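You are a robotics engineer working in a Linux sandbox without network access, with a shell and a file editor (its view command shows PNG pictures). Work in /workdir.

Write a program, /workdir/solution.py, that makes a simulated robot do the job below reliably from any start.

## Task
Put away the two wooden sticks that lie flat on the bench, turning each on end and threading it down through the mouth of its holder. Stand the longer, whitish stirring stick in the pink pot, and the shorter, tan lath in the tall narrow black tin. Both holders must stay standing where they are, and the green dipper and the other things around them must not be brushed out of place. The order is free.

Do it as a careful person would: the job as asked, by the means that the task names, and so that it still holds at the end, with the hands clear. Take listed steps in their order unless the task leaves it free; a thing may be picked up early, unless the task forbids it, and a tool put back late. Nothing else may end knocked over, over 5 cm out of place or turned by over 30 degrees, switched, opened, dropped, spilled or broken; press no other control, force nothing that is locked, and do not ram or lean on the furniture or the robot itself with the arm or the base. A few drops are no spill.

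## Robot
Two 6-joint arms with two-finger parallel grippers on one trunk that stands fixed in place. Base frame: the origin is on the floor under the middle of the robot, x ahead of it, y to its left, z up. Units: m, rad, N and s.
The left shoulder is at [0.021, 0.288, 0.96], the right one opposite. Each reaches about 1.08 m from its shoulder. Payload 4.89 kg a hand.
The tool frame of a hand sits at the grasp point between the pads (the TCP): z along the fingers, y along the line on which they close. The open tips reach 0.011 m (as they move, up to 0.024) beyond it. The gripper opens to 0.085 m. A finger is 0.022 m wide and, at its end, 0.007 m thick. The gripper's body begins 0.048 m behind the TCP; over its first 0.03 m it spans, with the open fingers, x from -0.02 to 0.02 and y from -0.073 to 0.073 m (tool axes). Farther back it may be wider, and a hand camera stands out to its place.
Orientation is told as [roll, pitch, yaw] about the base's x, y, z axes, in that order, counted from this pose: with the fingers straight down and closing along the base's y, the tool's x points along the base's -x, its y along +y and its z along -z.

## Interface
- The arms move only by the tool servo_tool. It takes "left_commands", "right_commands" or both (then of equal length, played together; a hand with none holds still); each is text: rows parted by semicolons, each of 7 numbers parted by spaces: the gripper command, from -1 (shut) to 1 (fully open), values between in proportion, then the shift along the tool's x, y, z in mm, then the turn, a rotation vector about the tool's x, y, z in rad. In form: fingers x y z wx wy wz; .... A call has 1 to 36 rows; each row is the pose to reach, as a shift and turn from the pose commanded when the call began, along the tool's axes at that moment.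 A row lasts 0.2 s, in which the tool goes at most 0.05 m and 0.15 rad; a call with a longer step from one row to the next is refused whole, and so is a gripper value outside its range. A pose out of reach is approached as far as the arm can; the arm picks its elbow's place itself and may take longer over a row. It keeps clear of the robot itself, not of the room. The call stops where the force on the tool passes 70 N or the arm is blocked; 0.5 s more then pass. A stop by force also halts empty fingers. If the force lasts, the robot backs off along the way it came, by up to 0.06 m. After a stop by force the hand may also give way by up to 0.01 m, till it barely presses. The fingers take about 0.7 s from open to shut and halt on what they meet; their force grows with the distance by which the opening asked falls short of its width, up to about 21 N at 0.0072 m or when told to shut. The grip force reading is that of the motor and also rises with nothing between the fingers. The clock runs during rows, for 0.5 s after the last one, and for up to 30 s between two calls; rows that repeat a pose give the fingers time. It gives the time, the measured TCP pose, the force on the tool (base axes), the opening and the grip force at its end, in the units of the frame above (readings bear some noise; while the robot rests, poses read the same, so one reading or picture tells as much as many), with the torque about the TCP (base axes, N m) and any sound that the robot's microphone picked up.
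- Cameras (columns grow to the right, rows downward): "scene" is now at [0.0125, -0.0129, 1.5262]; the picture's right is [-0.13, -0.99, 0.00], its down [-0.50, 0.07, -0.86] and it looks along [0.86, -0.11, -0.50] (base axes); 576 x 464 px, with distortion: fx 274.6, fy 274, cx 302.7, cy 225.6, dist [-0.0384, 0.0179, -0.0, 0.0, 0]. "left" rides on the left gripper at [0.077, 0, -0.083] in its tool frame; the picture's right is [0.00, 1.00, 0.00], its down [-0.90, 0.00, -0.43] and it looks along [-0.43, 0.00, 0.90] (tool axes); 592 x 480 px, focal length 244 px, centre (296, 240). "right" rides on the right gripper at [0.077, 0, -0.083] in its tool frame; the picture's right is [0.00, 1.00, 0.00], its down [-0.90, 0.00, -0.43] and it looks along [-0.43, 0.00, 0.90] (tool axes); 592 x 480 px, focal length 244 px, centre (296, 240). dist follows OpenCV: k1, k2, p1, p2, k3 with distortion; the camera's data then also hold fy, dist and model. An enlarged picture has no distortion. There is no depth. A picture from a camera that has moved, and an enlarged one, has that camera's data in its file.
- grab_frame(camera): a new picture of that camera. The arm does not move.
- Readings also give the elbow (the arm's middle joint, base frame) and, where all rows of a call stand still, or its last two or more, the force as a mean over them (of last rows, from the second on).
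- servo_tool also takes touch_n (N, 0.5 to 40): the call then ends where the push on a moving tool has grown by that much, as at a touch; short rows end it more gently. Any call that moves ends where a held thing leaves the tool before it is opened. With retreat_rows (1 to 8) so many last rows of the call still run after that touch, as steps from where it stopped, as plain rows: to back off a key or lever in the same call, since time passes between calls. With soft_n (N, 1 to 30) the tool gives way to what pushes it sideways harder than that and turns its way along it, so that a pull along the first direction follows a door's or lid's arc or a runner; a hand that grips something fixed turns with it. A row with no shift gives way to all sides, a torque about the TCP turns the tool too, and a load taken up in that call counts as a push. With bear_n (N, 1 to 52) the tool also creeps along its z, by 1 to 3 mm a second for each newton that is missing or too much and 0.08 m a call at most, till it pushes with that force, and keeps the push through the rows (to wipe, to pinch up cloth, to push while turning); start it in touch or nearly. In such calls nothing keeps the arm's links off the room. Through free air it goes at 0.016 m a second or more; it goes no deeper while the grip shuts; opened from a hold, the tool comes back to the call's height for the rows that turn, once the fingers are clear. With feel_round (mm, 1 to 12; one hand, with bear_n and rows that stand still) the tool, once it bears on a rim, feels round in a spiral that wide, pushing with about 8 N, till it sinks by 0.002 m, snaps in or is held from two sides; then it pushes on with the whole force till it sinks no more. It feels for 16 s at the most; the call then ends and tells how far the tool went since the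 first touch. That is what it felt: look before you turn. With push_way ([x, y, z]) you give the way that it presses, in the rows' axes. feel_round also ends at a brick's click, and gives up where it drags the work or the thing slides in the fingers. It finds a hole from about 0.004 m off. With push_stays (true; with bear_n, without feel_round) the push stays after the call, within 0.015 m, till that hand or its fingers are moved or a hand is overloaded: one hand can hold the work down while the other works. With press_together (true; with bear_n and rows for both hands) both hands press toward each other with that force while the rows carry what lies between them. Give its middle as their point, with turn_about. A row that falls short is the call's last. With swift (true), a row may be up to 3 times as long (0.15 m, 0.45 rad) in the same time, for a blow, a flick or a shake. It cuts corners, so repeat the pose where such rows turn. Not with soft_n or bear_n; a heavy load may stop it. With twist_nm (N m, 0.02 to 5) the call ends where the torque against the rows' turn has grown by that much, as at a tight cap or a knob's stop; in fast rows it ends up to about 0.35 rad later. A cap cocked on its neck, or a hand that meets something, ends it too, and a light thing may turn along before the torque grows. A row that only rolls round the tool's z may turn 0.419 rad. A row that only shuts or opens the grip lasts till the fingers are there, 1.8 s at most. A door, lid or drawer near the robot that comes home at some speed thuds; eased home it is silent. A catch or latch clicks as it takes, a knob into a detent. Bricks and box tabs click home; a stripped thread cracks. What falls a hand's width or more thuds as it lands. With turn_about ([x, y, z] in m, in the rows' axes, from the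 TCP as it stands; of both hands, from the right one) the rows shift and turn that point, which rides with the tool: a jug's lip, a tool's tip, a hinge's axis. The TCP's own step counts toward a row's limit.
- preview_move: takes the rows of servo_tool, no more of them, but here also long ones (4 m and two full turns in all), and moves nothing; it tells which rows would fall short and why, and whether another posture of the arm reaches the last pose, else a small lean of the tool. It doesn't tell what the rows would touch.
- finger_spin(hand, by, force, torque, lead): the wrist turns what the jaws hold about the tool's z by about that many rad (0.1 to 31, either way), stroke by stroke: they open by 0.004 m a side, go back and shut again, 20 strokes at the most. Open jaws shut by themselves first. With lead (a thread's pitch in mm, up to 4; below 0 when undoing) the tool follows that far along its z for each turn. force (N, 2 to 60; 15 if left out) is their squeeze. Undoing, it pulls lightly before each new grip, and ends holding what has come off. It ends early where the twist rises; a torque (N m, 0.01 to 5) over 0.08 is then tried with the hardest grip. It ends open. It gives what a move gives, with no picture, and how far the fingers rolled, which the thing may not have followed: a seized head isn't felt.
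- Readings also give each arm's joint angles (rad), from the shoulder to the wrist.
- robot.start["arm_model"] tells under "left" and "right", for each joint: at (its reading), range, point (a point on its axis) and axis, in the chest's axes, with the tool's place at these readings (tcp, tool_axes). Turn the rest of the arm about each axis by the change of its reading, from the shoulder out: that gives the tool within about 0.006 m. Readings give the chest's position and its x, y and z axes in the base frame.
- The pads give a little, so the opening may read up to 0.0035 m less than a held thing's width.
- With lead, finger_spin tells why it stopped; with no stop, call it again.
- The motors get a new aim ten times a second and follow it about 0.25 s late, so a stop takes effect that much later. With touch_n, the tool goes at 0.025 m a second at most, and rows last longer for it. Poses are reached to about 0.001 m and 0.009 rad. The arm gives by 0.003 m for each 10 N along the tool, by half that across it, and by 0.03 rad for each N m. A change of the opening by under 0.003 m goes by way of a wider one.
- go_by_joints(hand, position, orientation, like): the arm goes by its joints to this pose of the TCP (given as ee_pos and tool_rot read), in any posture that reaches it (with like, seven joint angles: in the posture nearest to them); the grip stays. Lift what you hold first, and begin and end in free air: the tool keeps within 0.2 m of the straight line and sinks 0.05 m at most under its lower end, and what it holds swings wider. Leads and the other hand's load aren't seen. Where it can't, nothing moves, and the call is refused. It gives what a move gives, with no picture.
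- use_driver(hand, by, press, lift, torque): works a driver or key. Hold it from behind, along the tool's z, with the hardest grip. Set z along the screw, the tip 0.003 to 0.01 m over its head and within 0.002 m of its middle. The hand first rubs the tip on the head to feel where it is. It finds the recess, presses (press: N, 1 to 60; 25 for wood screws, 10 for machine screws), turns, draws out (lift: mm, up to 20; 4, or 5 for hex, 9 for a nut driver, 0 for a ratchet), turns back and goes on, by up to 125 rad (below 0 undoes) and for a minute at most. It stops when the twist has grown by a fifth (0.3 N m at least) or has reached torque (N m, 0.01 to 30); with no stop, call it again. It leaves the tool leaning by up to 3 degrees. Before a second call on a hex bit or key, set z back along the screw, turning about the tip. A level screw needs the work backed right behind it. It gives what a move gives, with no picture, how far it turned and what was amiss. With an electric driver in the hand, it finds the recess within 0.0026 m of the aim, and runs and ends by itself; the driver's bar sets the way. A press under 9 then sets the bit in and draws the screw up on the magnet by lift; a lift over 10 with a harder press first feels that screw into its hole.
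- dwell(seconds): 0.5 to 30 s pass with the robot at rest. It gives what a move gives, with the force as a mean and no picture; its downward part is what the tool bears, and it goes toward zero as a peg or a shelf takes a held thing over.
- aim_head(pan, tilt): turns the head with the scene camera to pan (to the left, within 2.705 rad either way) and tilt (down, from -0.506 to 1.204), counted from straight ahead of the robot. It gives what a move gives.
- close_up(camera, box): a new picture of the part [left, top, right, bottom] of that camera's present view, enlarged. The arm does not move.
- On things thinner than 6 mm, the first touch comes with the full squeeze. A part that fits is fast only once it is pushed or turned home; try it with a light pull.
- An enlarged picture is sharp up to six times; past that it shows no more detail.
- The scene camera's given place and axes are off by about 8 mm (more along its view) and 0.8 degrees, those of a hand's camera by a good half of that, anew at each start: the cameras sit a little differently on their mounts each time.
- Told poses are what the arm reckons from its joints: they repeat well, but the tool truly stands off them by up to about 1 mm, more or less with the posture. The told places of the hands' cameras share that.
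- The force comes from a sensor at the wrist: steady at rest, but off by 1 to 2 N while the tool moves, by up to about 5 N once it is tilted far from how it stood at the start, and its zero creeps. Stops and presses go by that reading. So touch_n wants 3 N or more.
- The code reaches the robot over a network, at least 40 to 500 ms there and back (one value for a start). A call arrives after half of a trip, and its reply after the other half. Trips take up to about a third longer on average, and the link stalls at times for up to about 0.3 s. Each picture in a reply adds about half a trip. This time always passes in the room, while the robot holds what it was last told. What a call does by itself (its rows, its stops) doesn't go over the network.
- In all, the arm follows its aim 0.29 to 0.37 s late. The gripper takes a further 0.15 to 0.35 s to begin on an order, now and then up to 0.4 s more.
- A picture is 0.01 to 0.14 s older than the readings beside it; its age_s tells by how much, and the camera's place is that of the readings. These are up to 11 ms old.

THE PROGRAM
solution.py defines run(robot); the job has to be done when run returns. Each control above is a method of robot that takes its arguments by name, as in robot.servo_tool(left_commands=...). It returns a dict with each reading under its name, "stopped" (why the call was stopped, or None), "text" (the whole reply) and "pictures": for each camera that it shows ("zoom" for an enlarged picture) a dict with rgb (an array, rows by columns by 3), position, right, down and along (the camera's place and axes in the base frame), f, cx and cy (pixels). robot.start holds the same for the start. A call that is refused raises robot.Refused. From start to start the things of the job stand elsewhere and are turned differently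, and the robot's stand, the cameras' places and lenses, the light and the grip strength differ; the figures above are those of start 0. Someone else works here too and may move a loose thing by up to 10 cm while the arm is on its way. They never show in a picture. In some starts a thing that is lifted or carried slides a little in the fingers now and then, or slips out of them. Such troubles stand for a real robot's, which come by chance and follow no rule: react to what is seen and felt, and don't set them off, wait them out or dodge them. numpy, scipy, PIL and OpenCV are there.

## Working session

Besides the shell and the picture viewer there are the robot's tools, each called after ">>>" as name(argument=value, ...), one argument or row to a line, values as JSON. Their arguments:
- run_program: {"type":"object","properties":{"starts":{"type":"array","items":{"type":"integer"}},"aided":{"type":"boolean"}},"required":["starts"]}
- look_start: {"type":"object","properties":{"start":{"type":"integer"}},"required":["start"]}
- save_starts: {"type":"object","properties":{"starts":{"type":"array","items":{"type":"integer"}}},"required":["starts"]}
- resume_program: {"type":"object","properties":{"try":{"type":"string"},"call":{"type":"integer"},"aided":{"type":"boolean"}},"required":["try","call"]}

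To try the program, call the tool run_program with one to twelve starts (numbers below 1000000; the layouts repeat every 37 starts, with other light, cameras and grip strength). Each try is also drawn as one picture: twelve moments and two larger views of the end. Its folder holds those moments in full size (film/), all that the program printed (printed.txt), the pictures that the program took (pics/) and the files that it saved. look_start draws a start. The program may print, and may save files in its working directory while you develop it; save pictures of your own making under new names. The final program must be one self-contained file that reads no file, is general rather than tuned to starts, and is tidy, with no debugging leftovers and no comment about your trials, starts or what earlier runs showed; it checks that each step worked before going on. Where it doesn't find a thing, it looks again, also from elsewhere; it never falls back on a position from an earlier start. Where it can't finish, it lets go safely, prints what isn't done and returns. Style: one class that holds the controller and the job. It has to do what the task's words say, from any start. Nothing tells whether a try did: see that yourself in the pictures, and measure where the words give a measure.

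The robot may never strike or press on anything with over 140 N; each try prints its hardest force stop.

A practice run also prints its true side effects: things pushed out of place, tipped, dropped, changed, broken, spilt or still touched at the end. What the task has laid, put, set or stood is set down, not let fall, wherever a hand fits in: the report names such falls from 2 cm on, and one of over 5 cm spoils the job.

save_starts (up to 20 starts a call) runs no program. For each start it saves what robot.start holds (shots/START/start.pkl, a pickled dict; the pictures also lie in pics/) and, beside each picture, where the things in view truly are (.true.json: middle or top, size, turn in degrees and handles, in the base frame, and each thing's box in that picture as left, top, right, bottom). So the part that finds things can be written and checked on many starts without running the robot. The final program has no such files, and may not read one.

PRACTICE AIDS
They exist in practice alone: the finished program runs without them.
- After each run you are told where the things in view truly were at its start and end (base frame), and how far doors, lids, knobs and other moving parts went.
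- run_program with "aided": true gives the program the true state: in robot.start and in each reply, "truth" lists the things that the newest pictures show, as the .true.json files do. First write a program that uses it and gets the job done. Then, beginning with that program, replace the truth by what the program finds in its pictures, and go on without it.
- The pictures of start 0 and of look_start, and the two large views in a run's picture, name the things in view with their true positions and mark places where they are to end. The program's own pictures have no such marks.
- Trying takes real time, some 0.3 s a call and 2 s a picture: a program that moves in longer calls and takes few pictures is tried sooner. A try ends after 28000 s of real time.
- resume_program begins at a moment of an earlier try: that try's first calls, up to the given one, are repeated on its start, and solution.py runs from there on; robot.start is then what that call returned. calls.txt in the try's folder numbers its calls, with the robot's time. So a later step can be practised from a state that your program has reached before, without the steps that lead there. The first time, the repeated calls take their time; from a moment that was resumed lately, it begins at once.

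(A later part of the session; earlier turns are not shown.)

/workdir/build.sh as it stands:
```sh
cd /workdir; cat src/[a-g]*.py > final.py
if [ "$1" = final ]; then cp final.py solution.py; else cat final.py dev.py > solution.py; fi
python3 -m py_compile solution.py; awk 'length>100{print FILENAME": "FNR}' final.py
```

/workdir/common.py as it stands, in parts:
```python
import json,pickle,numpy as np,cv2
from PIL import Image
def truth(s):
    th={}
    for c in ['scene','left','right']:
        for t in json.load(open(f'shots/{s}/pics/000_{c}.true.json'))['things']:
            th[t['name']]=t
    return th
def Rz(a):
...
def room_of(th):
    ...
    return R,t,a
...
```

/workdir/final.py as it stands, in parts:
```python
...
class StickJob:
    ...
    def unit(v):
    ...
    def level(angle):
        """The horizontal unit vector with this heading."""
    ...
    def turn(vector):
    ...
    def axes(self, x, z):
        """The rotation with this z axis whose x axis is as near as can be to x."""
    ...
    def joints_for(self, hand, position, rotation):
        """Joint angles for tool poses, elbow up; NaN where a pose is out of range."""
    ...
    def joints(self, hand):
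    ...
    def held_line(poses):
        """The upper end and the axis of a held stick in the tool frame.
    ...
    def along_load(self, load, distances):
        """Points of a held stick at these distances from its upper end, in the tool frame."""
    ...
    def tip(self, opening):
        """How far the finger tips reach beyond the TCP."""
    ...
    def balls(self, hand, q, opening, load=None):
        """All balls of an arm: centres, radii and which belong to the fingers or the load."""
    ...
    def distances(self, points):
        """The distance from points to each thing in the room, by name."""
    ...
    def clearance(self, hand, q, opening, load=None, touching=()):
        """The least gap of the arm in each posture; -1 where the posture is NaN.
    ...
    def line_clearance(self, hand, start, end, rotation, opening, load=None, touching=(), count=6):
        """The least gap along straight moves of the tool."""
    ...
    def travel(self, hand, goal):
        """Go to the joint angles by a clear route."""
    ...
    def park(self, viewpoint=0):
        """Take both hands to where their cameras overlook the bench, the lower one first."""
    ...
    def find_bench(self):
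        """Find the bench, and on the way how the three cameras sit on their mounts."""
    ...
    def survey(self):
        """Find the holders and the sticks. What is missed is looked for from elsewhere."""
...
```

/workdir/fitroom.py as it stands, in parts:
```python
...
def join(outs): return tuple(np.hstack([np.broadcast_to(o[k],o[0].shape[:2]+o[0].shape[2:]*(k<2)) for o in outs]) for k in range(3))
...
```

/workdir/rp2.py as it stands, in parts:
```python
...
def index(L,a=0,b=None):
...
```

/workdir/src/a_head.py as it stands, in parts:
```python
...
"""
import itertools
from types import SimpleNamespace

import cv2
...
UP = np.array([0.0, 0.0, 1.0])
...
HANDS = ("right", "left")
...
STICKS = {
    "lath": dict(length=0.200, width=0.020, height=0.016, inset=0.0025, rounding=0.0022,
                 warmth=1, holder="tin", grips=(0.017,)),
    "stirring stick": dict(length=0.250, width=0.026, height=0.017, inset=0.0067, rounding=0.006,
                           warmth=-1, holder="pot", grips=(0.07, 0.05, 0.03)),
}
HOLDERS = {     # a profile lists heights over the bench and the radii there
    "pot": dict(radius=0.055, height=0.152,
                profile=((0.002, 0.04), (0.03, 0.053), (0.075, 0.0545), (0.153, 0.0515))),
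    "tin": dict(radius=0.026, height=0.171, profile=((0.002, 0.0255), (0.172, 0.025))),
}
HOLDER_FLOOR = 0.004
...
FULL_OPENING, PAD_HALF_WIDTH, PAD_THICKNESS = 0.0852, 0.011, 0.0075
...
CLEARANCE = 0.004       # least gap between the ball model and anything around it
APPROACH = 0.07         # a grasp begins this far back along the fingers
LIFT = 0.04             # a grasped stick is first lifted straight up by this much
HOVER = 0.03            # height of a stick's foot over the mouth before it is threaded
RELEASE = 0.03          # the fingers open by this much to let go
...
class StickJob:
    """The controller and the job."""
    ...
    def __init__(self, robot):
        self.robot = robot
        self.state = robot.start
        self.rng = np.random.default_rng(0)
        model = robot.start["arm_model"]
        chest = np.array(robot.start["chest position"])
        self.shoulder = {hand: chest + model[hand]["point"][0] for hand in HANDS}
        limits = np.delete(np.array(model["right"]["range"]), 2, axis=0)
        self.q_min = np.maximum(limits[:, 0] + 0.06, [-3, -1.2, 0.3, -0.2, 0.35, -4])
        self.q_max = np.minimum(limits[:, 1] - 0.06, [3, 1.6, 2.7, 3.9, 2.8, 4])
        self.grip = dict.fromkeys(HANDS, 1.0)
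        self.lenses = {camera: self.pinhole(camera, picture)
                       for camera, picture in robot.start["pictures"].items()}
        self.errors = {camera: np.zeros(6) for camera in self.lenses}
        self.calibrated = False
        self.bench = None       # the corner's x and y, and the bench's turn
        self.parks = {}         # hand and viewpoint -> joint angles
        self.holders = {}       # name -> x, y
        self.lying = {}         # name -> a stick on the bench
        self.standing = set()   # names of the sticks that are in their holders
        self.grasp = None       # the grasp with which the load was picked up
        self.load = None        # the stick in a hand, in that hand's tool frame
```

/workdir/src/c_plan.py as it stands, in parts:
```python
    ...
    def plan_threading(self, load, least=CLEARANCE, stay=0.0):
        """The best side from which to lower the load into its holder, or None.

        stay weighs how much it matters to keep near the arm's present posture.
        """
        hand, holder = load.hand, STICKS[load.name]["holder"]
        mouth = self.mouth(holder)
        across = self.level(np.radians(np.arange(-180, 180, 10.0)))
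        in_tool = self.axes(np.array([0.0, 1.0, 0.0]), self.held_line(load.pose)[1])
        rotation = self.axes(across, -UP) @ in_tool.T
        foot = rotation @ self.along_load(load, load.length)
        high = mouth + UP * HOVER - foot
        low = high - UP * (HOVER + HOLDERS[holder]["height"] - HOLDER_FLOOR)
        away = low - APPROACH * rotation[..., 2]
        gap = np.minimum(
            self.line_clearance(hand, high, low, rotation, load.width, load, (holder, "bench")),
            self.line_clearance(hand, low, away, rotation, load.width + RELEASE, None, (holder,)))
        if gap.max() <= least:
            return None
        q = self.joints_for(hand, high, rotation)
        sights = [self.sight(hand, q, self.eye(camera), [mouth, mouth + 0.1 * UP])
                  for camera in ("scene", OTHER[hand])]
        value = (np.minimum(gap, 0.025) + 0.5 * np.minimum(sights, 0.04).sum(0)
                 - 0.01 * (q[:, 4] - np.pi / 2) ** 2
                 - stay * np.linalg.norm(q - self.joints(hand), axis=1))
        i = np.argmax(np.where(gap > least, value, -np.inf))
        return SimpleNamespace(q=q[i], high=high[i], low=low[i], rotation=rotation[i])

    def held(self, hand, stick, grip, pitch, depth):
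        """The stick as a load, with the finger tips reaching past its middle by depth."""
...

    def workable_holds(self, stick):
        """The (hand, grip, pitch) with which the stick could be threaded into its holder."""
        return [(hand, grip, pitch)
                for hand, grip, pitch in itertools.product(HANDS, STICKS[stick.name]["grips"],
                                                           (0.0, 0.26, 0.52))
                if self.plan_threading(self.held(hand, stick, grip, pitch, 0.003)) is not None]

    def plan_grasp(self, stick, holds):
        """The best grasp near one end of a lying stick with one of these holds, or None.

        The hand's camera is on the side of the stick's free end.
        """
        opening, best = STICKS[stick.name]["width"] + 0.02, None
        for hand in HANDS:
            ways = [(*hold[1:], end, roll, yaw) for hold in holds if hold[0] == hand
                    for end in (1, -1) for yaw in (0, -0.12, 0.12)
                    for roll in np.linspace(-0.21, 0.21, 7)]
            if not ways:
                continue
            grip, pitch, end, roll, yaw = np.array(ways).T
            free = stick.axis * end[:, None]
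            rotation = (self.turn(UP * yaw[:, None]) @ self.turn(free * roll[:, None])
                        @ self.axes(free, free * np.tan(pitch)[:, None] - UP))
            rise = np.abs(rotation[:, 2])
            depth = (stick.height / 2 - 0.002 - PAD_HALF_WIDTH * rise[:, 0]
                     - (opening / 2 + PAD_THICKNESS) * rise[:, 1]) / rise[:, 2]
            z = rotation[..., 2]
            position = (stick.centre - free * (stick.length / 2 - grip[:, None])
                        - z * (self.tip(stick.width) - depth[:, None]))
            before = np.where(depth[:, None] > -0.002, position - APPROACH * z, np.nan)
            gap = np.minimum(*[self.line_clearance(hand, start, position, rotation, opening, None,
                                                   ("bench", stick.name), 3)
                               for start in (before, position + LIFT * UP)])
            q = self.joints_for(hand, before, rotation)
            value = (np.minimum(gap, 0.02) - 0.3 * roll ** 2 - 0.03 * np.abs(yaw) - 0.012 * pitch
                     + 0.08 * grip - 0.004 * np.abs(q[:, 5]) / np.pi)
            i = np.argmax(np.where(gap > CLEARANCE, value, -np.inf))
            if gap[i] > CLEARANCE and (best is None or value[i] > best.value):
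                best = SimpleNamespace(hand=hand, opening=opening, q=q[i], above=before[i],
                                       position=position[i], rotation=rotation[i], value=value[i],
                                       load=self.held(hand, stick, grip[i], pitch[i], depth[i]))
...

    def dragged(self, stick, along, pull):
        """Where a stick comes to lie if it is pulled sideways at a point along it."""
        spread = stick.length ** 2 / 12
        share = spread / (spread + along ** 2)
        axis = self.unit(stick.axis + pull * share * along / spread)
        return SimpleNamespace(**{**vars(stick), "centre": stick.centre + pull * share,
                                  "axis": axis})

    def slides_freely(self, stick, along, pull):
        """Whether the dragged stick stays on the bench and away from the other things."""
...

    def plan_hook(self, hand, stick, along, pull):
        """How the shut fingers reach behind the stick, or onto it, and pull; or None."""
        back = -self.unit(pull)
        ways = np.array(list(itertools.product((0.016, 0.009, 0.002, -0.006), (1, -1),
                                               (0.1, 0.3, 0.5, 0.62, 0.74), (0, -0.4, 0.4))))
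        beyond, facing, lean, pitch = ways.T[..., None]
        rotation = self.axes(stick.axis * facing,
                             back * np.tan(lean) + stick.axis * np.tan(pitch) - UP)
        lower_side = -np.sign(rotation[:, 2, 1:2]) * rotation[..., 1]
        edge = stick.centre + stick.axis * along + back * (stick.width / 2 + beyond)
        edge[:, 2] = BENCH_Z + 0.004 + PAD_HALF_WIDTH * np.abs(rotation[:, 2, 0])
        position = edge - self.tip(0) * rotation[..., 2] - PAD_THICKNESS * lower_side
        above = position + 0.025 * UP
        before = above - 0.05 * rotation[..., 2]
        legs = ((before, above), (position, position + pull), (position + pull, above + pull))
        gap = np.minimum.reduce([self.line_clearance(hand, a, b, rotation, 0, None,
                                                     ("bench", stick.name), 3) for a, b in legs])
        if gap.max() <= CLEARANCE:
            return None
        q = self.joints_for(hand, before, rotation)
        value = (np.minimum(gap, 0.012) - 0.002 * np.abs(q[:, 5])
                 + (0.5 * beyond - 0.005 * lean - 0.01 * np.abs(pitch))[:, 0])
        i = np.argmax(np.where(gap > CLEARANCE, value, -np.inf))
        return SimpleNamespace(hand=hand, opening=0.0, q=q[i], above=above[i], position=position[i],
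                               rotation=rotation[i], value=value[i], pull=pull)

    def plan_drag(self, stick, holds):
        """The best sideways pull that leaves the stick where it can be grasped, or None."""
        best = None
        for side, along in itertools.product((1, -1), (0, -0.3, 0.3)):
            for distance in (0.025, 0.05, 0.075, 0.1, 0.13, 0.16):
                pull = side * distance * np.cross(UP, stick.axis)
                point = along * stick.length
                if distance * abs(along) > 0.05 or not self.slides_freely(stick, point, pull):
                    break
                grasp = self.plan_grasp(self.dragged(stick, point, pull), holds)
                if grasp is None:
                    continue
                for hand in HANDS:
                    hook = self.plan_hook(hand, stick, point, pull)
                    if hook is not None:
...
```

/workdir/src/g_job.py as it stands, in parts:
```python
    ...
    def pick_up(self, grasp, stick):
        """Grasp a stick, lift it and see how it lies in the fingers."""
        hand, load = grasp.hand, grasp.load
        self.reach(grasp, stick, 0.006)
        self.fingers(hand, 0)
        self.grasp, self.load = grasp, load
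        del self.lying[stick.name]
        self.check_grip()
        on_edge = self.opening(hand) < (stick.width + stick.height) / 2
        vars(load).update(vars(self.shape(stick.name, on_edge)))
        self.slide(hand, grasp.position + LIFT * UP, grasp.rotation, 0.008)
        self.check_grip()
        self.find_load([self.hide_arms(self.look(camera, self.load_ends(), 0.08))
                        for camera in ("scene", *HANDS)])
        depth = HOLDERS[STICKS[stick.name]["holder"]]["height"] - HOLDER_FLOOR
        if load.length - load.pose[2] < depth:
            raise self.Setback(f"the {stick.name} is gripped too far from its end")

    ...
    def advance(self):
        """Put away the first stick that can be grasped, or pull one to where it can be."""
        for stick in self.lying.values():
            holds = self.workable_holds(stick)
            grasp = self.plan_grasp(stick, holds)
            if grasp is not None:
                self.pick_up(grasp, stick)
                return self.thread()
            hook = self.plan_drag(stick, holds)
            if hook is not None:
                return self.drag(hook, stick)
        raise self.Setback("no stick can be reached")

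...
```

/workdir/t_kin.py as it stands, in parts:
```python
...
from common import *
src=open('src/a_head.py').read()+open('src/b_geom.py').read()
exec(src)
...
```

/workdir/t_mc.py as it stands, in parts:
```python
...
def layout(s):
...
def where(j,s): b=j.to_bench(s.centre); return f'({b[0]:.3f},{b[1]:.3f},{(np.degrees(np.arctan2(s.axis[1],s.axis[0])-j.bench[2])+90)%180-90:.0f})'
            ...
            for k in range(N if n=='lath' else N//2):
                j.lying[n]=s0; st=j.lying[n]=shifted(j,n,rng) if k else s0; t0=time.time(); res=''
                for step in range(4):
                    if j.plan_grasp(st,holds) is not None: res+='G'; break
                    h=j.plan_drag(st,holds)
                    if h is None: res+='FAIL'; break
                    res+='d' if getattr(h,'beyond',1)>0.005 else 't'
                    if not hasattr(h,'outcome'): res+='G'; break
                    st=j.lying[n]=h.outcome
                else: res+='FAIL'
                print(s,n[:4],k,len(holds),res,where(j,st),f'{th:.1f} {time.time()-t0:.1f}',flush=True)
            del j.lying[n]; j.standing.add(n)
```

```bash
cd /workdir && python3 - <<'EOF'
p='src/c_plan.py'; s=open(p).read()
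a=s.index('    def workable_holds'); b=s.index('    def dragged')
s=s[:a]+'''    def workable_holds(self, stick):
        """The (hand, grip, pitch) with which the stick could be threaded into its holder.

        If there are any, only those count that still work when it sits a little differently.
        """
        def works(hand, grip, pitch, slips):
            loads = (self.held(hand, stick, grip + along, pitch + about, 0.003)
                     for along, about in slips)
            return all(self.plan_threading(load) is not None for load in loads)

        holds = itertools.product(HANDS, STICKS[stick.name]["grips"], (0.0, 0.26, 0.52))
        holds = [hold for hold in holds if works(*hold, [(0, 0)])]
        return [hold for hold in holds if works(*hold, [(0.004, -0.08), (-0.004, 0.08)])] or holds

    def plan_grasp(self, stick, holds):
        """The best grasp near one end of a lying stick with one of these holds, or None.

        The hand's camera is on the side of the stick's free end. Each try with a hold makes
        the others a little more welcome.
        """
        opening, best = STICKS[stick.name]["width"] + 0.02, None
        for hand in HANDS:
            ways = [(*hold[1:], self.tries[hold], end, roll, yaw)
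                    for hold in holds if hold[0] == hand for end in (1, -1)
                    for yaw in (0, -0.12, 0.12) for roll in np.linspace(-0.21, 0.21, 7)]
            if not ways:
                continue
            grip, pitch, tries, end, roll, yaw = np.array(ways).T
            free = stick.axis * end[:, None]
            rotation = (self.turn(UP * yaw[:, None]) @ self.turn(free * roll[:, None])
                        @ self.axes(free, free * np.tan(pitch)[:, None] - UP))
            rise = np.abs(rotation[:, 2])
            depth = (stick.height / 2 - 0.002 - PAD_HALF_WIDTH * rise[:, 0]
                     - (opening / 2 + PAD_THICKNESS) * rise[:, 1]) / rise[:, 2]
            z = rotation[..., 2]
            position = (stick.centre - free * (stick.length / 2 - grip[:, None])
                        - z * (self.tip(stick.width) - depth[:, None]))
            before = np.where(depth[:, None] > -0.002, position - APPROACH * z, np.nan)
            gap = np.minimum(*[self.line_clearance(hand, start, position, rotation, opening, None,
                                                   ("bench", stick.name), 3)
                               for start in (before, position + LIFT * UP)])
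            q = self.joints_for(hand, before, rotation)
            value = (np.minimum(gap, 0.02) - 0.3 * roll ** 2 - 0.03 * np.abs(yaw) - 0.012 * pitch
                     + 0.08 * grip - 0.004 * np.abs(q[:, 5]) / np.pi - 0.0015 * tries)
            i = np.argmax(np.where(gap > CLEARANCE, value, -np.inf))
            if gap[i] > CLEARANCE and (best is None or value[i] > best.value):
                best = SimpleNamespace(hand=hand, opening=opening, q=q[i], above=before[i],
                                       position=position[i], rotation=rotation[i], value=value[i],
                                       hold=(hand, grip[i], pitch[i]),
                                       load=self.held(hand, stick, grip[i], pitch[i], depth[i]))
        return best

'''+s[b:]
a=s.index('    def plan_hook')
s=s[:a]+'''    def plan_hook(self, hand, stick, along, pull):
        """How the shut fingers reach behind the stick and pull it, or None.

        They lean toward the pull and to the side, and show the stick any of their four faces.
        """
        way = self.unit(pull)
        side = np.cross(UP, way)
        ways = itertools.product((0.005, 0.001, -0.003), np.arange(4) * np.pi / 2,
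                                 (-0.4, 0, 0.2, 0.4, 0.55, 0.7), (0, -0.4, 0.4))
        play, spin, lean, tilt = np.array(list(ways)).T[..., None]
        rotation = (self.axes(side, side * np.tan(tilt) - way * np.tan(lean) - UP)
                    @ self.turn(UP * spin))
        ahead, below = (np.abs(axis @ rotation)[:, :2] @ [[PAD_HALF_WIDTH], [PAD_THICKNESS]]
                        for axis in (way, UP))
        ahead += (stick.height - 0.004) * np.tan(np.maximum(lean, 0))
        rear = (abs(way @ stick.axis) * stick.length + abs(side @ stick.axis) * stick.width) / 2
        position = (stick.centre + stick.axis * along - way * (rear + play + ahead)
                    + UP * (0.004 + below - stick.height / 2) - self.tip(0) * rotation[..., 2])
        above = position + 0.025 * UP
        before = above - 0.05 * rotation[..., 2]
        legs = ((before, above), (position, position + pull), (position + pull, above + pull))
        gap = np.minimum.reduce([self.line_clearance(hand, a, b, rotation, 0, None,
                                                     ("bench", stick.name), 3) for a, b in legs])
        if gap.max() <= CLEARANCE:
            return None
        q = self.joints_for(hand, before, rotation)
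        value = (np.minimum(gap, 0.012) - 0.002 * np.abs(q[:, 5])
                 + (1.5 * play - 0.008 * np.abs(lean) - 0.01 * np.abs(tilt))[:, 0])
        i = np.argmax(np.where(gap > CLEARANCE, value, -np.inf))
        return SimpleNamespace(hand=hand, opening=0.0, q=q[i], above=above[i], position=position[i],
                               rotation=rotation[i], value=value[i], pull=pull, beyond=play[i,0]+0.005, way=(play[i,0],spin[i,0],lean[i,0],tilt[i,0]), outcome=self.dragged(stick, along, pull))

    def plan_drag(self, stick, holds, plan_next=None):
        """The best pull, sideways or lengthwise, after which the next step can be planned."""
        best, across = None, np.cross(UP, stick.axis)
        for sign, (way, along) in itertools.product(
                (1, -1), ((across, 0), (across, -0.3), (across, 0.3), (stick.axis, 0))):
            for distance in (0.025, 0.05, 0.075, 0.1, 0.13, 0.16):
                pull, point = sign * distance * way, along * stick.length
                if distance * abs(along) > 0.05 or not self.slides_freely(stick, point, pull):
                    break
                hooks = [self.plan_hook(hand, stick, point, pull) for hand in HANDS]
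                hook = max(filter(None, hooks), key=lambda hook: hook.value, default=None)
                if hook is None:
                    break
                sequel = (plan_next or self.plan_grasp)(self.dragged(stick, point, pull), holds)
                if sequel is not None:
                    hook.value += (sequel.value - 0.04 * distance - 0.03 * abs(along)
                                   - 0.01 * abs(way @ stick.axis))
                    best = hook if best is None or hook.value > best.value else best
        return best
'''
s=s.replace('np.arange(-180, 180, 10.0)','np.arange(-180, 180, 5.0)')
open(p,'w').write(s)
p='src/a_head.py'; s=open(p).read()
s=s.replace('import itertools\n','import itertools\nfrom collections import Counter\n')
s=s.replace('''        self.grasp = None  ''','''        self.tries = Counter()  # hold -> how often a stick was picked up with it
        self.grasp = None  ''')
open(p,'w').write(s)
p='src/g_job.py'; s=open(p).read()
s=s.replace('''        self.grasp, self.load = grasp, load
''','''        self.grasp, self.load = grasp, load
        self.tries[grasp.hold] += 1
''')
s=s.replace('''            hook = self.plan_drag(stick, holds)
''','''            hook = self.plan_drag(stick, holds) or self.plan_drag(stick, holds, self.plan_drag)
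''')
open(p,'w').write(s)
p='t_mc.py'; s=open(p).read()
s=s.replace("h=j.plan_drag(st,holds)\n","h=j.plan_drag(st,holds) or j.plan_drag(st,holds,j.plan_drag)\n")
s=s.replace("t0=time.time(); res=''","t0=time.time(); res=''; info=where(j,st)")
s=s.replace("                    if not hasattr(h","                    info+=f' {h.hand[0]} {np.round(h.way,3).tolist()} pull {np.linalg.norm(h.pull):.3f} ax{abs(j.unit(h.pull)@st.axis):.0f}'\n                    if not hasattr(h")
s=s.replace("{time.time()-t0:.1f}',flush","{time.time()-t0:.1f}',info,flush")
s=s.replace("h,'beyond',1)>0.005","h,'beyond',1)>0.004")
open(p,'w').write(s)
EOF
export OMP_NUM_THREADS=1 OPENBLAS_NUM_THREADS=1; time (python3 t_mc.py 0 8 > a.txt & python3 t_mc.py 1 8 > b.txt; wait); cat a.txt b.txt | awk '{print $2,$5}' | sort | uniq -c; grep -h "FAIL\|ddG\|tG" a.txt b.txt; sort -k8 -n -r a.txt | head -3; awk '$3==0' a.txt b.txt | sort -n
```

```text
      4 lath FAIL
    152 lath G
    125 lath dG
     10 lath ddG
      4 lath tG
      1 lath tdG
      5 stir FAIL
    135 stir G
      7 stir dG
      1 stir tG
10 lath 6 4 ddG (0.263,0.162,1) 0.2 1.8 (0.348,0.088,49) r [0.005, 1.571, 0.7, 0.0] pull 0.050 ax0 r [0.005, 0.0, 0.7, 0.0] pull 0.130 ax0
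10 lath 7 4 tG (0.329,0.142,6) 0.2 0.2 (0.364,0.109,47) r [-0.003, 0.0, 0.7, 0.0] pull 0.100 ax0
18 lath 2 5 ddG (0.269,0.140,-37) 0.2 1.1 (0.264,0.175,-37) r [0.005, 3.142, -0.4, 0.4] pull 0.025 ax1 r [0.005, 1.571, 0.2, 0.4] pull 0.025 ax0
22 stir 1 15 FAIL (0.158,0.475,-83) 0.5 0.3 (0.158,0.475,-83)
24 lath 1 4 ddG (0.134,0.095,77) 0.2 10.0 (0.271,0.115,77) r [0.005, 1.571, 0.2, 0.4] pull 0.130 ax0 r [0.005, 3.142, 0.0, 0.4] pull 0.050 ax1
28 lath 1 4 ddG (0.374,0.097,-16) 0.2 0.5 (0.375,0.073,9) r [0.005, 1.571, 0.7, -0.4] pull 0.025 ax0 r [0.005, 1.571, 0.55, -0.4] pull 0.025 ax0
28 lath 4 4 tG (0.327,0.091,-25) 0.2 0.3 (0.332,0.055,8) r [-0.003, 0.0, 0.7, -0.4] pull 0.075 ax0
28 lath 5 4 ddG (0.324,0.109,-16) 0.2 2.1 (0.331,0.074,20) r [0.005, 1.571, 0.7, 0.0] pull 0.025 ax0 r [0.005, 0.0, 0.7, -0.4] pull 0.050 ax0
28 lath 7 4 ddG (0.256,0.115,-22) 0.2 5.4 (0.268,0.055,11) r [0.005, 1.571, 0.7, 0.0] pull 0.025 ax0 r [0.005, 0.0, 0.55, 0.0] pull 0.075 ax0
30 stir 3 15 FAIL (0.126,0.510,-68) 0.5 0.3 (0.126,0.510,-68)
1 lath 0 5 tG (0.130,0.338,73) 0.2 0.7 (0.153,0.341,-84) r [-0.003, 3.142, 0.55, 0.0] pull 0.050 ax0
1 lath 2 5 FAIL (0.163,0.403,-84) 0.2 1.4 (0.163,0.403,-84)
3 lath 7 4 ddG (0.213,0.163,-2) 0.2 5.4 (0.291,0.067,39) r [0.005, 1.571, 0.7, 0.0] pull 0.075 ax0 r [0.005, 1.571, 0.55, 0.0] pull 0.100 ax0
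9 lath 7 2 tG (0.196,0.083,12) 0.1 0.1 (0.206,0.035,12) l [-0.003, 0.0, 0.55, -0.4] pull 0.050 ax0
11 stir 3 15 FAIL (0.151,0.435,-84) 0.5 0.3 (0.151,0.435,-84)
21 lath 4 5 FAIL (0.353,0.175,-2) 0.2 0.4 (0.353,0.175,-2)
21 lath 6 5 FAIL (0.367,0.163,-7) 0.2 0.3 (0.367,0.163,-7)
25 lath 4 4 FAIL (0.264,0.193,-23) 0.2 0.7 (0.264,0.193,-23)
25 stir 2 15 FAIL (0.163,0.534,-86) 0.5 0.3 (0.163,0.534,-86)
33 lath 2 4 ddG (0.141,0.101,-78) 0.2 11.9 (0.172,0.140,61) r [0.005, 4.712, -0.4, -0.4] pull 0.100 ax0 r [0.005, 1.571, 0.0, 0.4] pull 0.075 ax0
33 lath 3 4 ddG (0.149,0.090,-79) 0.2 14.1 (0.206,0.133,60) r [0.005, 4.712, -0.4, -0.4] pull 0.100 ax0 r [0.005, 1.571, 0.0, 0.4] pull 0.100 ax0
33 lath 4 4 ddG (0.253,0.163,8) 0.2 4.8 (0.325,0.102,62) r [0.005, 1.571, 0.7, 0.4] pull 0.160 ax0 r [0.005, 0.0, 0.4, -0.4] pull 0.025 ax0
35 stir 0 15 tG (0.092,0.454,47) 0.6 1.3 (0.154,0.453,89) r [-0.003, 1.571, 0.7, 0.0] pull 0.130 ax0
35 stir 1 15 FAIL (0.165,0.396,89) 0.6 3.1 (0.165,0.396,89)
24 lath 1 4 ddG (0.134,0.095,77) 0.2 10.0 (0.271,0.115,77) r [0.005, 1.571, 0.2, 0.4] pull 0.130 ax0 r [0.005, 3.142, 0.0, 0.4] pull 0.050 ax1
28 lath 7 4 ddG (0.256,0.115,-22) 0.2 5.4 (0.268,0.055,11) r [0.005, 1.571, 0.7, 0.0] pull 0.025 ax0 r [0.005, 0.0, 0.55, 0.0] pull 0.075 ax0
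28 lath 5 4 ddG (0.324,0.109,-16) 0.2 2.1 (0.331,0.074,20) r [0.005, 1.571, 0.7, 0.0] pull 0.025 ax0 r [0.005, 0.0, 0.7, -0.4] pull 0.050 ax0
0 lath 0 4 dG (0.119,0.140,-20) 0.2 1.5 (0.128,0.105,13) r [0.005, 0.0, 0.55, 0.0] pull 0.075 ax0
0 stir 0 15 G (0.154,0.323,-86) 0.5 0.1 (0.154,0.323,-86)
1 lath 0 5 tG (0.130,0.338,73) 0.2 0.7 (0.153,0.341,-84) r [-0.003, 3.142, 0.55, 0.0] pull 0.050 ax0
1 stir 0 15 G (0.051,0.438,76) 0.5 0.1 (0.051,0.438,76)
2 lath 0 5 dG (0.236,0.103,-29) 0.2 0.6 (0.246,0.055,12) r [0.005, 1.571, 0.7, 0.0] pull 0.100 ax0
2 stir 0 15 G (0.059,0.312,-86) 0.5 0.1 (0.059,0.312,-86)
3 lath 0 4 dG (0.189,0.113,-13) 0.2 0.9 (0.212,0.071,28) r [0.005, 0.0, 0.7, 0.0] pull 0.100 ax0
3 stir 0 15 G (0.034,0.308,-74) 0.5 0.1 (0.034,0.308,-74)
4 lath 0 4 G (0.135,0.126,-83) 0.2 0.0 (0.135,0.126,-83)
4 stir 0 15 G (0.074,0.395,43) 0.5 0.0 (0.074,0.395,43)
5 lath 0 4 G (0.135,0.113,-30) 0.2 0.0 (0.135,0.113,-30)
5 stir 0 15 G (0.080,0.351,-77) 0.5 0.1 (0.080,0.351,-77)
6 lath 0 5 G (0.104,0.098,-31) 0.2 0.0 (0.104,0.098,-31)
6 stir 0 15 G (0.074,0.366,-41) 0.5 0.1 (0.074,0.366,-41)
7 lath 0 4 G (0.163,0.169,-1) 0.2 0.0 (0.163,0.169,-1)
7 stir 0 15 G (0.119,0.382,89) 0.5 0.1 (0.119,0.382,89)
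8 lath 0 4 G (0.222,0.124,-6) 0.2 0.0 (0.222,0.124,-6)
8 stir 0 15 dG (0.097,0.434,-49) 0.5 2.0 (0.144,0.440,-84) r [0.005, 1.571, 0.7, 0.0] pull 0.100 ax0
9 lath 0 2 dG (0.137,0.120,16) 0.1 0.5 (0.158,0.048,16) l [0.005, 1.571, 0.55, -0.4] pull 0.075 ax0
9 stir 0 4 G (0.028,0.410,-83) 0.3 0.0 (0.028,0.410,-83)
10 lath 0 4 dG (0.223,0.131,-7) 0.2 0.6 (0.279,0.079,47) r [0.005, 1.571, 0.7, 0.4] pull 0.160 ax0
10 stir 0 15 G (0.062,0.371,56) 0.5 0.0 (0.062,0.371,56)
11 lath 0 4 G (0.070,0.185,-50) 0.2 0.0 (0.070,0.185,-50)
11 stir 0 15 G (0.062,0.418,-90) 0.5 0.1 (0.062,0.418,-90)
12 lath 0 4 dG (0.131,0.092,34) 0.1 1.1 (0.151,0.106,34) r [0.005, 3.142, 0.4, 0.4] pull 0.025 ax1
12 stir 0 15 G (0.094,0.377,-50) 0.4 0.0 (0.094,0.377,-50)
13 lath 0 4 dG (0.175,0.150,-11) 0.2 1.2 (0.165,0.101,-11) r [0.005, 0.0, 0.4, 0.0] pull 0.050 ax0
13 stir 0 13 G (0.026,0.399,82) 0.5 0.1 (0.026,0.399,82)
14 lath 0 4 dG (0.094,0.174,-3) 0.1 1.4 (0.089,0.075,-3) r [0.005, 0.0, 0.55, 0.0] pull 0.100 ax0
14 stir 0 15 G (0.086,0.425,-75) 0.5 0.1 (0.086,0.425,-75)
15 lath 0 5 G (0.097,0.175,70) 0.2 0.0 (0.097,0.175,70)
15 stir 0 15 G (0.085,0.431,81) 0.5 0.0 (0.085,0.431,81)
16 lath 0 5 G (0.122,0.183,-84) 0.2 0.0 (0.122,0.183,-84)
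16 stir 0 15 G (0.018,0.426,88) 0.5 0.1 (0.018,0.426,88)
17 lath 0 4 G (0.056,0.170,-51) 0.2 0.0 (0.056,0.170,-51)
17 stir 0 14 G (0.077,0.457,-41) 0.5 0.1 (0.077,0.457,-41)
18 lath 0 5 G (0.181,0.121,-42) 0.2 0.0 (0.181,0.121,-42)
18 stir 0 15 G (0.079,0.354,-66) 0.5 0.1 (0.079,0.354,-66)
19 lath 0 5 G (0.142,0.117,-11) 0.2 0.0 (0.142,0.117,-11)
19 stir 0 15 G (0.089,0.452,-68) 0.5 0.1 (0.089,0.452,-68)
20 lath 0 5 dG (0.114,0.191,-16) 0.2 1.3 (0.161,0.131,38) r [0.005, 1.571, 0.55, 0.0] pull 0.160 ax0
20 stir 0 15 G (0.144,0.431,78) 0.5 0.0 (0.144,0.431,78)
21 lath 0 5 G (0.305,0.138,-11) 0.2 0.0 (0.305,0.138,-11)
21 stir 0 15 G (0.135,0.439,84) 0.5 0.1 (0.135,0.439,84)
22 lath 0 4 dG (0.141,0.137,-65) 0.2 1.0 (0.209,0.100,61) r [0.005, 0.0, 0.55, 0.0] pull 0.160 ax0
22 stir 0 15 G (0.114,0.413,-73) 0.5 0.1 (0.114,0.413,-73)
23 lath 0 4 dG (0.173,0.073,54) 0.2 1.2 (0.188,0.094,54) r [0.005, 1.571, 0.0, 0.0] pull 0.025 ax1
23 stir 0 15 G (0.103,0.384,60) 0.5 0.0 (0.103,0.384,60)
24 lath 0 4 dG (0.148,0.110,81) 0.2 0.4 (0.223,0.099,81) r [0.005, 1.571, 0.0, 0.4] pull 0.075 ax0
24 stir 0 15 G (0.108,0.349,85) 0.5 0.1 (0.108,0.349,85)
25 lath 0 4 G (0.264,0.105,-22) 0.2 0.0 (0.264,0.105,-22)
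25 stir 0 15 dG (0.093,0.448,58) 0.5 0.8 (0.141,0.451,-87) r [0.005, 1.571, 0.7, 0.0] pull 0.100 ax0
26 lath 0 4 G (0.089,0.110,65) 0.2 0.0 (0.089,0.110,65)
26 stir 0 15 G (0.069,0.370,75) 0.5 0.1 (0.069,0.370,75)
27 lath 0 4 G (0.060,0.163,52) 0.2 0.0 (0.060,0.163,52)
27 stir 0 15 G (0.080,0.452,39) 0.5 0.0 (0.080,0.452,39)
28 lath 0 4 dG (0.281,0.126,-13) 0.2 0.7 (0.285,0.103,10) r [0.005, 0.0, 0.55, -0.4] pull 0.050 ax0
28 stir 0 15 G (0.089,0.399,74) 0.5 0.1 (0.089,0.399,74)
29 lath 0 4 dG (0.213,0.199,19) 0.1 0.5 (0.229,0.152,19) r [0.005, 0.0, 0.4, -0.4] pull 0.050 ax0
29 stir 0 15 G (0.033,0.440,-86) 0.5 0.1 (0.033,0.440,-86)
30 lath 0 4 G (0.023,0.237,-83) 0.2 0.0 (0.023,0.237,-83)
30 stir 0 15 G (0.101,0.443,-83) 0.5 0.1 (0.101,0.443,-83)
31 lath 0 4 G (0.108,0.312,72) 0.2 0.0 (0.108,0.312,72)
31 stir 0 15 G (0.018,0.342,87) 0.5 0.1 (0.018,0.342,87)
32 lath 0 5 G (0.198,0.096,-48) 0.2 0.0 (0.198,0.096,-48)
32 stir 0 15 G (0.038,0.270,-71) 0.5 0.0 (0.038,0.270,-71)
33 lath 0 4 dG (0.191,0.143,7) 0.2 0.7 (0.259,0.106,61) r [0.005, 1.571, 0.55, 0.4] pull 0.160 ax0
33 stir 0 15 G (0.092,0.255,55) 0.5 0.0 (0.092,0.255,55)
34 lath 0 4 G (0.072,0.200,-20) 0.1 0.0 (0.072,0.200,-20)
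34 stir 0 15 G (0.044,0.392,-88) 0.4 0.1 (0.044,0.392,-88)
35 lath 0 4 G (0.306,0.159,8) 0.2 0.0 (0.306,0.159,8)
35 stir 0 15 tG (0.092,0.454,47) 0.6 1.3 (0.154,0.453,89) r [-0.003, 1.571, 0.7, 0.0] pull 0.130 ax0
36 lath 0 4 dG (0.080,0.181,81) 0.1 1.1 (0.154,0.170,81) r [0.005, 1.571, 0.4, 0.0] pull 0.075 ax0
36 stir 0 15 G (0.059,0.450,82) 0.5 0.1 (0.059,0.450,82)
real	1m59.393s
user	3m40.043s
sys	0m4.798s
```

```bash
cd /workdir && grep -h "PICK" runs/01[12]*/notes.txt | cut -d' ' -f3- | sort | uniq -c; cat > t24.py <<'EOF'
from t_mc import *
for s in (0,2,9,12,14,20,29,36):
    j=layout(s)
    for n in STICKS:
      for h in HANDS:
        st=j.lying[n]
        print(s,n[:4],h[0],[''.join('x' if j.plan_threading(j.held(h,st,g,p,0.003)) is not None else '.' for p in np.arange(-0.2,0.9,0.04)) for g in STICKS[n]['grips']])
      del j.lying[n]; j.standing.add(n)
EOF
python3 t24.py
```

```text
      1 lath left [0.02  0.    0.017 0.26  0.   ]
      8 lath right [0.018 0.    0.017 0.    0.   ]
      2 lath right [0.02  0.    0.017 0.    0.   ]
      1 lath right [0.02  0.    0.017 0.26  0.   ]
      3 lath right [0.022 0.    0.017 0.    0.   ]
      2 lath right [0.022 0.    0.017 0.26  0.   ]
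      3 lath right [0.023 0.    0.017 0.    0.   ]
      4 lath right [0.024 0.    0.017 0.26  0.   ]
     28 stirring stick left [0.02 0.   0.07 0.26 0.  ]
      1 stirring stick right [0.015 0.    0.03  0.    0.   ]
     12 stirring stick right [0.017 0.    0.07  0.    0.   ]
      1 stirring stick right [0.024 0.    0.03  0.26  0.   ]
0 lath r ['.....xxxxxxxxxxxxxxxxxxxxxxx']
0 lath l ['......xxxxxxxxxxxxxxxxxxxxxx']
0 stir r ['...xxxxxxxxxxxxxxxxxxxxxxxxx', '..xxxxxxxxxxxxxxxxxxxxxxxxxx', '.xxxxxxxxxxxxxxxxxxxxxxxxxxx']
0 stir l ['.........xxxxxxxxxxxxxxxxxxx', '.........xxxxxxxxxxxxxxxxxxx', '......xxxxxxxxxxxxxxxxxxxxxx']
2 lath r ['.....xxxxxxxxxxxxxxxxxxxxxxx']
2 lath l ['..xxxxxxxxxxxxxxxxxxxxxxxxxx']
2 stir r ['...xxxxxxxxxxxxxxxxxxxxxxxxx', '...xxxxxxxxxxxxxxxxxxxxxxxxx', '...xxxxxxxxxxxxxxxxxxxxxxxxx']
2 stir l ['.....xxxxxxxxxxxxxxxxxxxxxxx', '....xxxxxxxxxxxxxxxxxxxxxxxx', '....xxxxxxxxxxxxxxxxxxxxxxxx']
9 lath r ['.....xxxx...................']
9 lath l ['.........xxxxxxxxxxxxxxxxxxx']
9 stir r ['............................', '............................', '............................']
9 stir l ['............xxxxxxxxxxxxxxxx', '...........xxxxxxxxxxxxxxxxx', '........xxxxxxxxxxxxxxxxxxxx']
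12 lath r ['.....xxxxxxxxxxxxxxxxxxxxxxx']
12 lath l ['......xxxxxxxxxxxxxxxxxxxxxx']
12 stir r ['...xxxxxxxxxxxxxxxxxxxxxxxxx', '..xxxxxxxxxxxxxxxxxxxxxxxxxx', '..xxxxxxxxxxxxxxxxxxxxxxxxxx']
12 stir l ['.......xxxxxxxxxxxxxxxxxxxxx', '......xxxxxxxxxxxxxxxxxxxxxx', '......xxxxxxxxxxxxxxxxxxxxxx']
14 lath r ['.....xxxxxxxxxxxxxxxxxxxxxxx']
14 lath l ['....xxxxxxxxxxxxxxxxxxxxxxxx']
14 stir r ['...xxxxxxxxxxxxxxxxxxxxxxxxx', '..xxxxxxxxxxxxxxxxxxxxxxxxxx', '..xxxxxxxxxxxxxxxxxxxxxxxxxx']
14 stir l ['......xxxxxxxxxxxxxxxxxxxxxx', '......xxxxxxxxxxxxxxxxxxxxxx', '.....xxxxxxxxxxxxxxxxxxxxxxx']
20 lath r ['......xxxxxxxxxxxxxxxxxxxxxx']
20 lath l ['..xxxxxxxxxxxxxxxxxxxxxxxxxx']
20 stir r ['...xxxxxxxxxxxxxxxxxxxxxxxxx', '..xxxxxxxxxxxxxxxxxxxxxxxxxx', '..xxxxxxxxxxxxxxxxxxxxxxxxxx']
20 stir l ['......xxxxxxxxxxxxxxxxxxxxxx', '......xxxxxxxxxxxxxxxxxxxxxx', '......xxxxxxxxxxxxxxxxxxxxxx']
29 lath r ['...xxxxxxxxxxxxxxxxxxx......']
29 lath l ['.........xxxxxxxxxxxxxxxxxxx']
29 stir r ['...xxxxxxxxxxxxxxxxxxxxxxxxx', '.xxxxxxxxxxxxxxxxxxxxxxxxxxx', '.xxxxxxxxxxxxxxxxxxxxxxxxxxx']
29 stir l ['.....xxxxxxxxxxxxxxxxxxxxxxx', '....xxxxxxxxxxxxxxxxxxxxxxxx', '....xxxxxxxxxxxxxxxxxxxxxxxx']
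36 lath r ['...xxxxxxxxxxxxxxxxxxxxxxxxx']
36 lath l ['....xxxxxxxxxxxxxxxxxxxxxxxx']
36 stir r ['...xxxxxxxxxxxxxxxxxxxxxxxxx', '..xxxxxxxxxxxxxxxxxxxxxxxxxx', '..xxxxxxxxxxxxxxxxxxxxxxxxxx']
36 stir l ['......xxxxxxxxxxxxxxxxxxxxxx', '......xxxxxxxxxxxxxxxxxxxxxx', '......xxxxxxxxxxxxxxxxxxxxxx']
```

```bash
cd /workdir && cat > t25.py <<'EOF'
from t_mc import *
def detail(j,load):
    hand, holder = load.hand, STICKS[load.name]["holder"]
    mouth = j.mouth(holder)
    an=np.arange(-180, 180, 10.0)
    across = j.level(np.radians(an))
    in_tool = j.axes(np.array([0.0, 1.0, 0.0]), j.held_line(load.pose)[1])
    rotation = j.axes(across, -UP) @ in_tool.T
    foot = rotation @ j.along_load(load, load.length)
    high = mouth + UP * HOVER - foot
    low = high - UP * (HOVER + HOLDERS[holder]["height"] - HOLDER_FLOOR)
    away = low - APPROACH * rotation[..., 2]
    qm,qM=j.q_min,j.q_max
    for k in range(36):
        o=''
        for p,ld,w,t in ((high[k],load,load.width,(holder,'bench')),(low[k],load,load.width,(holder,'bench')),(away[k],None,load.width+RELEASE,(holder,))):
            j.q_min=qm-9;j.q_max=qM+9; q=j.joints_for(hand,p,rotation[k]); j.q_min,j.q_max=qm,qM
            if np.isnan(q).any(): o+=' | IK'; continue
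            bad=[(int(i),round(float(q[i]),2)) for i in np.where((q<qm)|(q>qM))[0]]
            c,r,iw=j.balls(hand,q,w,ld)
            d={n:(np.where(iw,1,d)-r) if n in t else (d-r) for n,d in j.distances(c).items()}
            n=min(d,key=lambda n:d[n].min())
            o+=f' | {bad} {n} #{d[n].argmin()} {d[n].min()*1000:.0f} all {j.clearance(hand,q[None],w,ld,t)[0]*1000:.0f}'
        z=rotation[k][:,2]
        if 'all' in o: print(f'{np.degrees(np.arctan2(z[1],z[0])-j.bench[2]):.0f}',o)
j=layout(0); print(j.q_min,j.q_max); detail(j,j.held('right',j.lying['lath'],0.017,-0.08,0.003))
EOF
python3 t25.py
```

```text
[-2.9071 -1.2     0.3    -0.2     0.35   -2.9943] [2.9071 1.6    2.7    3.9    2.8    2.9943]
90  | [(3, 4.06), (4, 0.12)] bench #0 40 all 40 | [(3, 4.4), (4, 0.12)] tin #27 8 all 8 | [(3, -0.98), (4, 0.08)] furniture #18 31 all 31
100  | IK | [(3, -0.62), (4, 0.12)] tin #27 8 all 8 | [(3, -0.21), (4, 0.2)] furniture #30 25 all 25
110  | IK | [(3, -0.31), (4, 0.27)] furniture #21 6 all 6 | [(3, -0.24)] furniture #18 0 all 0
-40  | IK | [(2, 0.13), (4, 3.01)] tin #36 8 all 8 | IK
-30  | [(4, 2.83)] bench #0 40 all 40 | [(3, 3.93), (4, 2.83)] tin #27 8 all 8 | [(3, 4.03), (4, 2.93)] bench #15 22 all 22
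-20  | [] bench #0 40 all 40 | [(3, 3.98)] tin #36 8 all 8 | [(3, 4.06)] bench #15 16 all 16
-10  | [] bench #0 40 all 40 | [(3, 4.05)] tin #36 8 all 8 | [(3, 4.13)] bench #15 15 all 15
-0  | [] bench #0 40 all 40 | [(3, 4.11)] tin #27 8 all 8 | [(3, 4.21)] bench #15 15 all 15
10  | [] bench #0 40 all 40 | [(3, 4.16)] tin #36 8 all 8 | [(3, 4.28)] bench #15 15 all 15
20  | [] bench #0 40 all 40 | [(3, 4.2)] tin #27 8 all 8 | [(3, 4.34)] bench #15 15 all 15
30  | [] bench #0 40 all 40 | [(3, 4.22)] tin #36 8 all 8 | [(3, 4.37)] bench #15 15 all 15
40  | [] bench #0 40 all 40 | [(3, 4.23)] tin #36 8 all 8 | [(3, 4.38)] bench #15 15 all 15
50  | [] bench #0 40 all 40 | [(3, 4.21)] tin #36 8 all 8 | [(3, 4.36)] bench #15 15 all 15
60  | [] bench #0 40 all 40 | [(3, 4.19)] tin #27 8 all 8 | [(3, 4.32)] bench #15 15 all 15
70  | [] bench #0 40 all 40 | [(3, 4.16)] tin #27 8 all 8 | [(3, 4.3)] bench #15 17 all 17
80  | [(4, 0.28)] bench #0 40 all 40 | [(3, 4.17), (4, 0.28)] tin #36 8 all 8 | [(3, 4.37), (4, 0.18)] lath #15 24 all 24
```

```bash
cd /workdir && python3 - <<'EOF'
import pickle
d=pickle.load(open('shots/0/start.pkl','rb'))
for h in ('right','left'): print(d['arm_model'][h]['range'])
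EOF
grep -n "3\.9" src_old/*.py exp.py t_kin.py | head
```

```text
[[-2.96706, 2.96706], [-1.65806, 1.95477], [0.0, 0.0], [0.03491, 2.86234], [-1.15192, 4.76475], [-2.96706, 2.96706], [-3.05433, 3.05433]]
[[-2.96706, 2.96706], [-1.65806, 1.95477], [0.0, 0.0], [0.03491, 2.86234], [-1.15192, 4.76475], [-2.96706, 2.96706], [-3.05433, 3.05433]]
src_old/a_head.py:84:        self.q_max = np.minimum(limits[:, 1] - 0.06, [3, 1.6, 2.7, 3.9, 2.8, 4])
```

```bash
cd /workdir && sed -i 's/\[3, 1.6, 2.7, 3.9, 2.8, 4\]/[3, 1.6, 2.7, 4.45, 2.8, 4]/' src/a_head.py && bash build.sh; cat final.py > solution.py; cat >> solution.py <<'EOF'


def run(robot):
    j = StickJob(robot)
    j.find_bench(); j.survey()
    st = j.lying['lath']
    for hand in HANDS:
        load = j.held(hand, st, 0.017, -0.08, 0.003)
        mouth = j.mouth('tin')
        across = j.level(np.radians(np.arange(-180, 180, 15.0)))
        in_tool = j.axes(np.array([0.0, 1.0, 0.0]), j.held_line(load.pose)[1])
        rotation = j.axes(across, -UP) @ in_tool.T
        foot = rotation @ j.along_load(load, load.length)
        away = mouth - UP * (0.167) - foot - APPROACH * rotation[..., 2]
        q = j.joints_for(hand, away, rotation)
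        gap = j.clearance(hand, q, FULL_OPENING)
        for k in np.where((gap > 0.01) & (q[:, 3] > 3.9))[0]:
            try:
                j.travel(hand, q[k])
                print(hand, np.round(q[k], 2), 'ok', np.abs(j.joints(hand) - q[k]).max().round(3), j.state[hand + '_force'])
            except j.Setback as e:
                print(hand, np.round(q[k], 2), 'FAIL', e, j.joints(hand), j.state['text'][:300])
        j.park()
EOF
```

```text
final.py: 574
final.py: 1122
final.py: 1212
```

>>> run_program(
  starts=[0,9],
)

```text
start 0: the program ran to its end; ended at 88 s after 43 calls; force stops 0; side effects: none; picture: runs/013_start0/film.png
truly, at the start (base frame, m): stirring stick middle [0.832, -0.256, 0.858], turned -86.0 degrees; wooden lath middle [0.805, -0.474, 0.858], turned -167.0 degrees; dark tin top [0.714, 0.031, 0.854], turned -118.0 degrees; green dipper middle [0.952, -0.028, 1.014], turned 122.0 degrees; tall tin middle [0.714, 0.031, 0.935], turned -118.0 degrees; pink pot middle [0.773, 0.151, 0.925], turned -4.0 degrees; ladle middle [0.731, 0.431, 0.973], turned 99.0 degrees; rusty corner iron middle [1.008, 0.005, 1.016], turned -78.0 degrees; grey rag middle [0.949, -0.214, 1.017], turned -120.0 degrees; grey bottle middle [1.024, 0.247, 1.008], turned -176.0 degrees; slurry basin middle [0.783, 0.497, 0.959], turned -90.0 degrees
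truly, at the end (base frame, m): stirring stick middle [0.832, -0.256, 0.858], turned -86.0 degrees; wooden lath middle [0.805, -0.474, 0.858], turned -167.0 degrees; dark tin top [0.714, 0.031, 0.854], turned -118.0 degrees; green dipper middle [0.952, -0.028, 1.014], turned 122.0 degrees; grey rag middle [0.949, -0.214, 1.017], turned -120.0 degrees; ladle middle [0.731, 0.431, 0.973], turned 99.0 degrees; pink pot middle [0.773, 0.151, 0.925], turned -4.0 degrees; tall tin middle [0.714, 0.031, 0.935], turned -118.0 degrees
right [ 0.8   1.    1.37  4.1   2.62 -0.14] ok 0.009 [1.6, 2.9, 0.3]
right [ 0.7   0.87  1.67  4.21  2.27 -0.07] ok 0.004 [2.1, 2.7, 0.4]
right [ 0.55  0.79  1.87  4.32  1.86 -0.02] ok 0.009 [2.1, 2.1, 1.9]
right [0.36 0.76 1.96 4.37 1.41 0.01] ok 0.01 [1.3, 1.7, 1.1]
right [0.18 0.77 1.93 4.37 0.97 0.05] ok 0.007 [1.7, 1.3, 2.1]
right [0.06 0.82 1.78 4.32 0.58 0.12] ok 0.005 [0.4, 1.2, 2.1]
left [0.05 0.74 2.   4.42 0.84 0.07] ok 0.008 [-2.3, 7.9, -6.8]
left [0.23 0.72 2.06 4.44 1.28 0.02] ok 0.003 [-2.5, 8.8, -6.6]
left [ 0.44  0.75  2.    4.39  1.75 -0.01] ok 0.004 [-2.4, 8.8, -6.7]
left [ 0.61  0.81  1.82  4.3   2.18 -0.06] ok 0.005 [-1.9, 8.6, -4.8]
left [ 0.73  0.92  1.55  4.18  2.55 -0.12] ok 0.009 [-1.7, 9.2, -4.9]

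start 9: the program ran to its end; ended at 25 s after 21 calls; force stops 0; side effects: none; picture: runs/013_start9/film.png
truly, at the start (base frame, m): stirring stick middle [0.653, 0.345, 0.858], turned 142.0 degrees; wooden lath middle [1.001, 0.181, 0.858], turned -119.0 degrees; dark tin top [0.547, 0.523, 0.854], turned -9.0 degrees; green dipper middle [0.728, 0.619, 1.014], turned 167.0 degrees; pink pot middle [0.443, 0.583, 0.925], turned 133.0 degrees; tall tin middle [0.547, 0.523, 0.935], turned -9.0 degrees; ladle middle [0.247, 0.787, 0.973], turned 144.0 degrees; rusty corner iron middle [0.745, 0.681, 1.016], turned -33.0 degrees; grey bottle middle [0.585, 0.864, 1.008], turned -131.0 degrees
truly, at the end (base frame, m): stirring stick middle [0.653, 0.345, 0.858], turned 142.0 degrees; wooden lath middle [1.001, 0.181, 0.858], turned -119.0 degrees; dark tin top [0.547, 0.523, 0.854], turned -9.0 degrees; green dipper middle [0.728, 0.619, 1.014], turned 167.0 degrees; pink pot middle [0.443, 0.583, 0.925], turned 133.0 degrees; tall tin middle [0.547, 0.523, 0.935], turned -9.0 degrees; ladle middle [0.247, 0.787, 0.973], turned 144.0 degrees; grey rag middle [0.857, 0.485, 1.017], turned -75.0 degrees
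```

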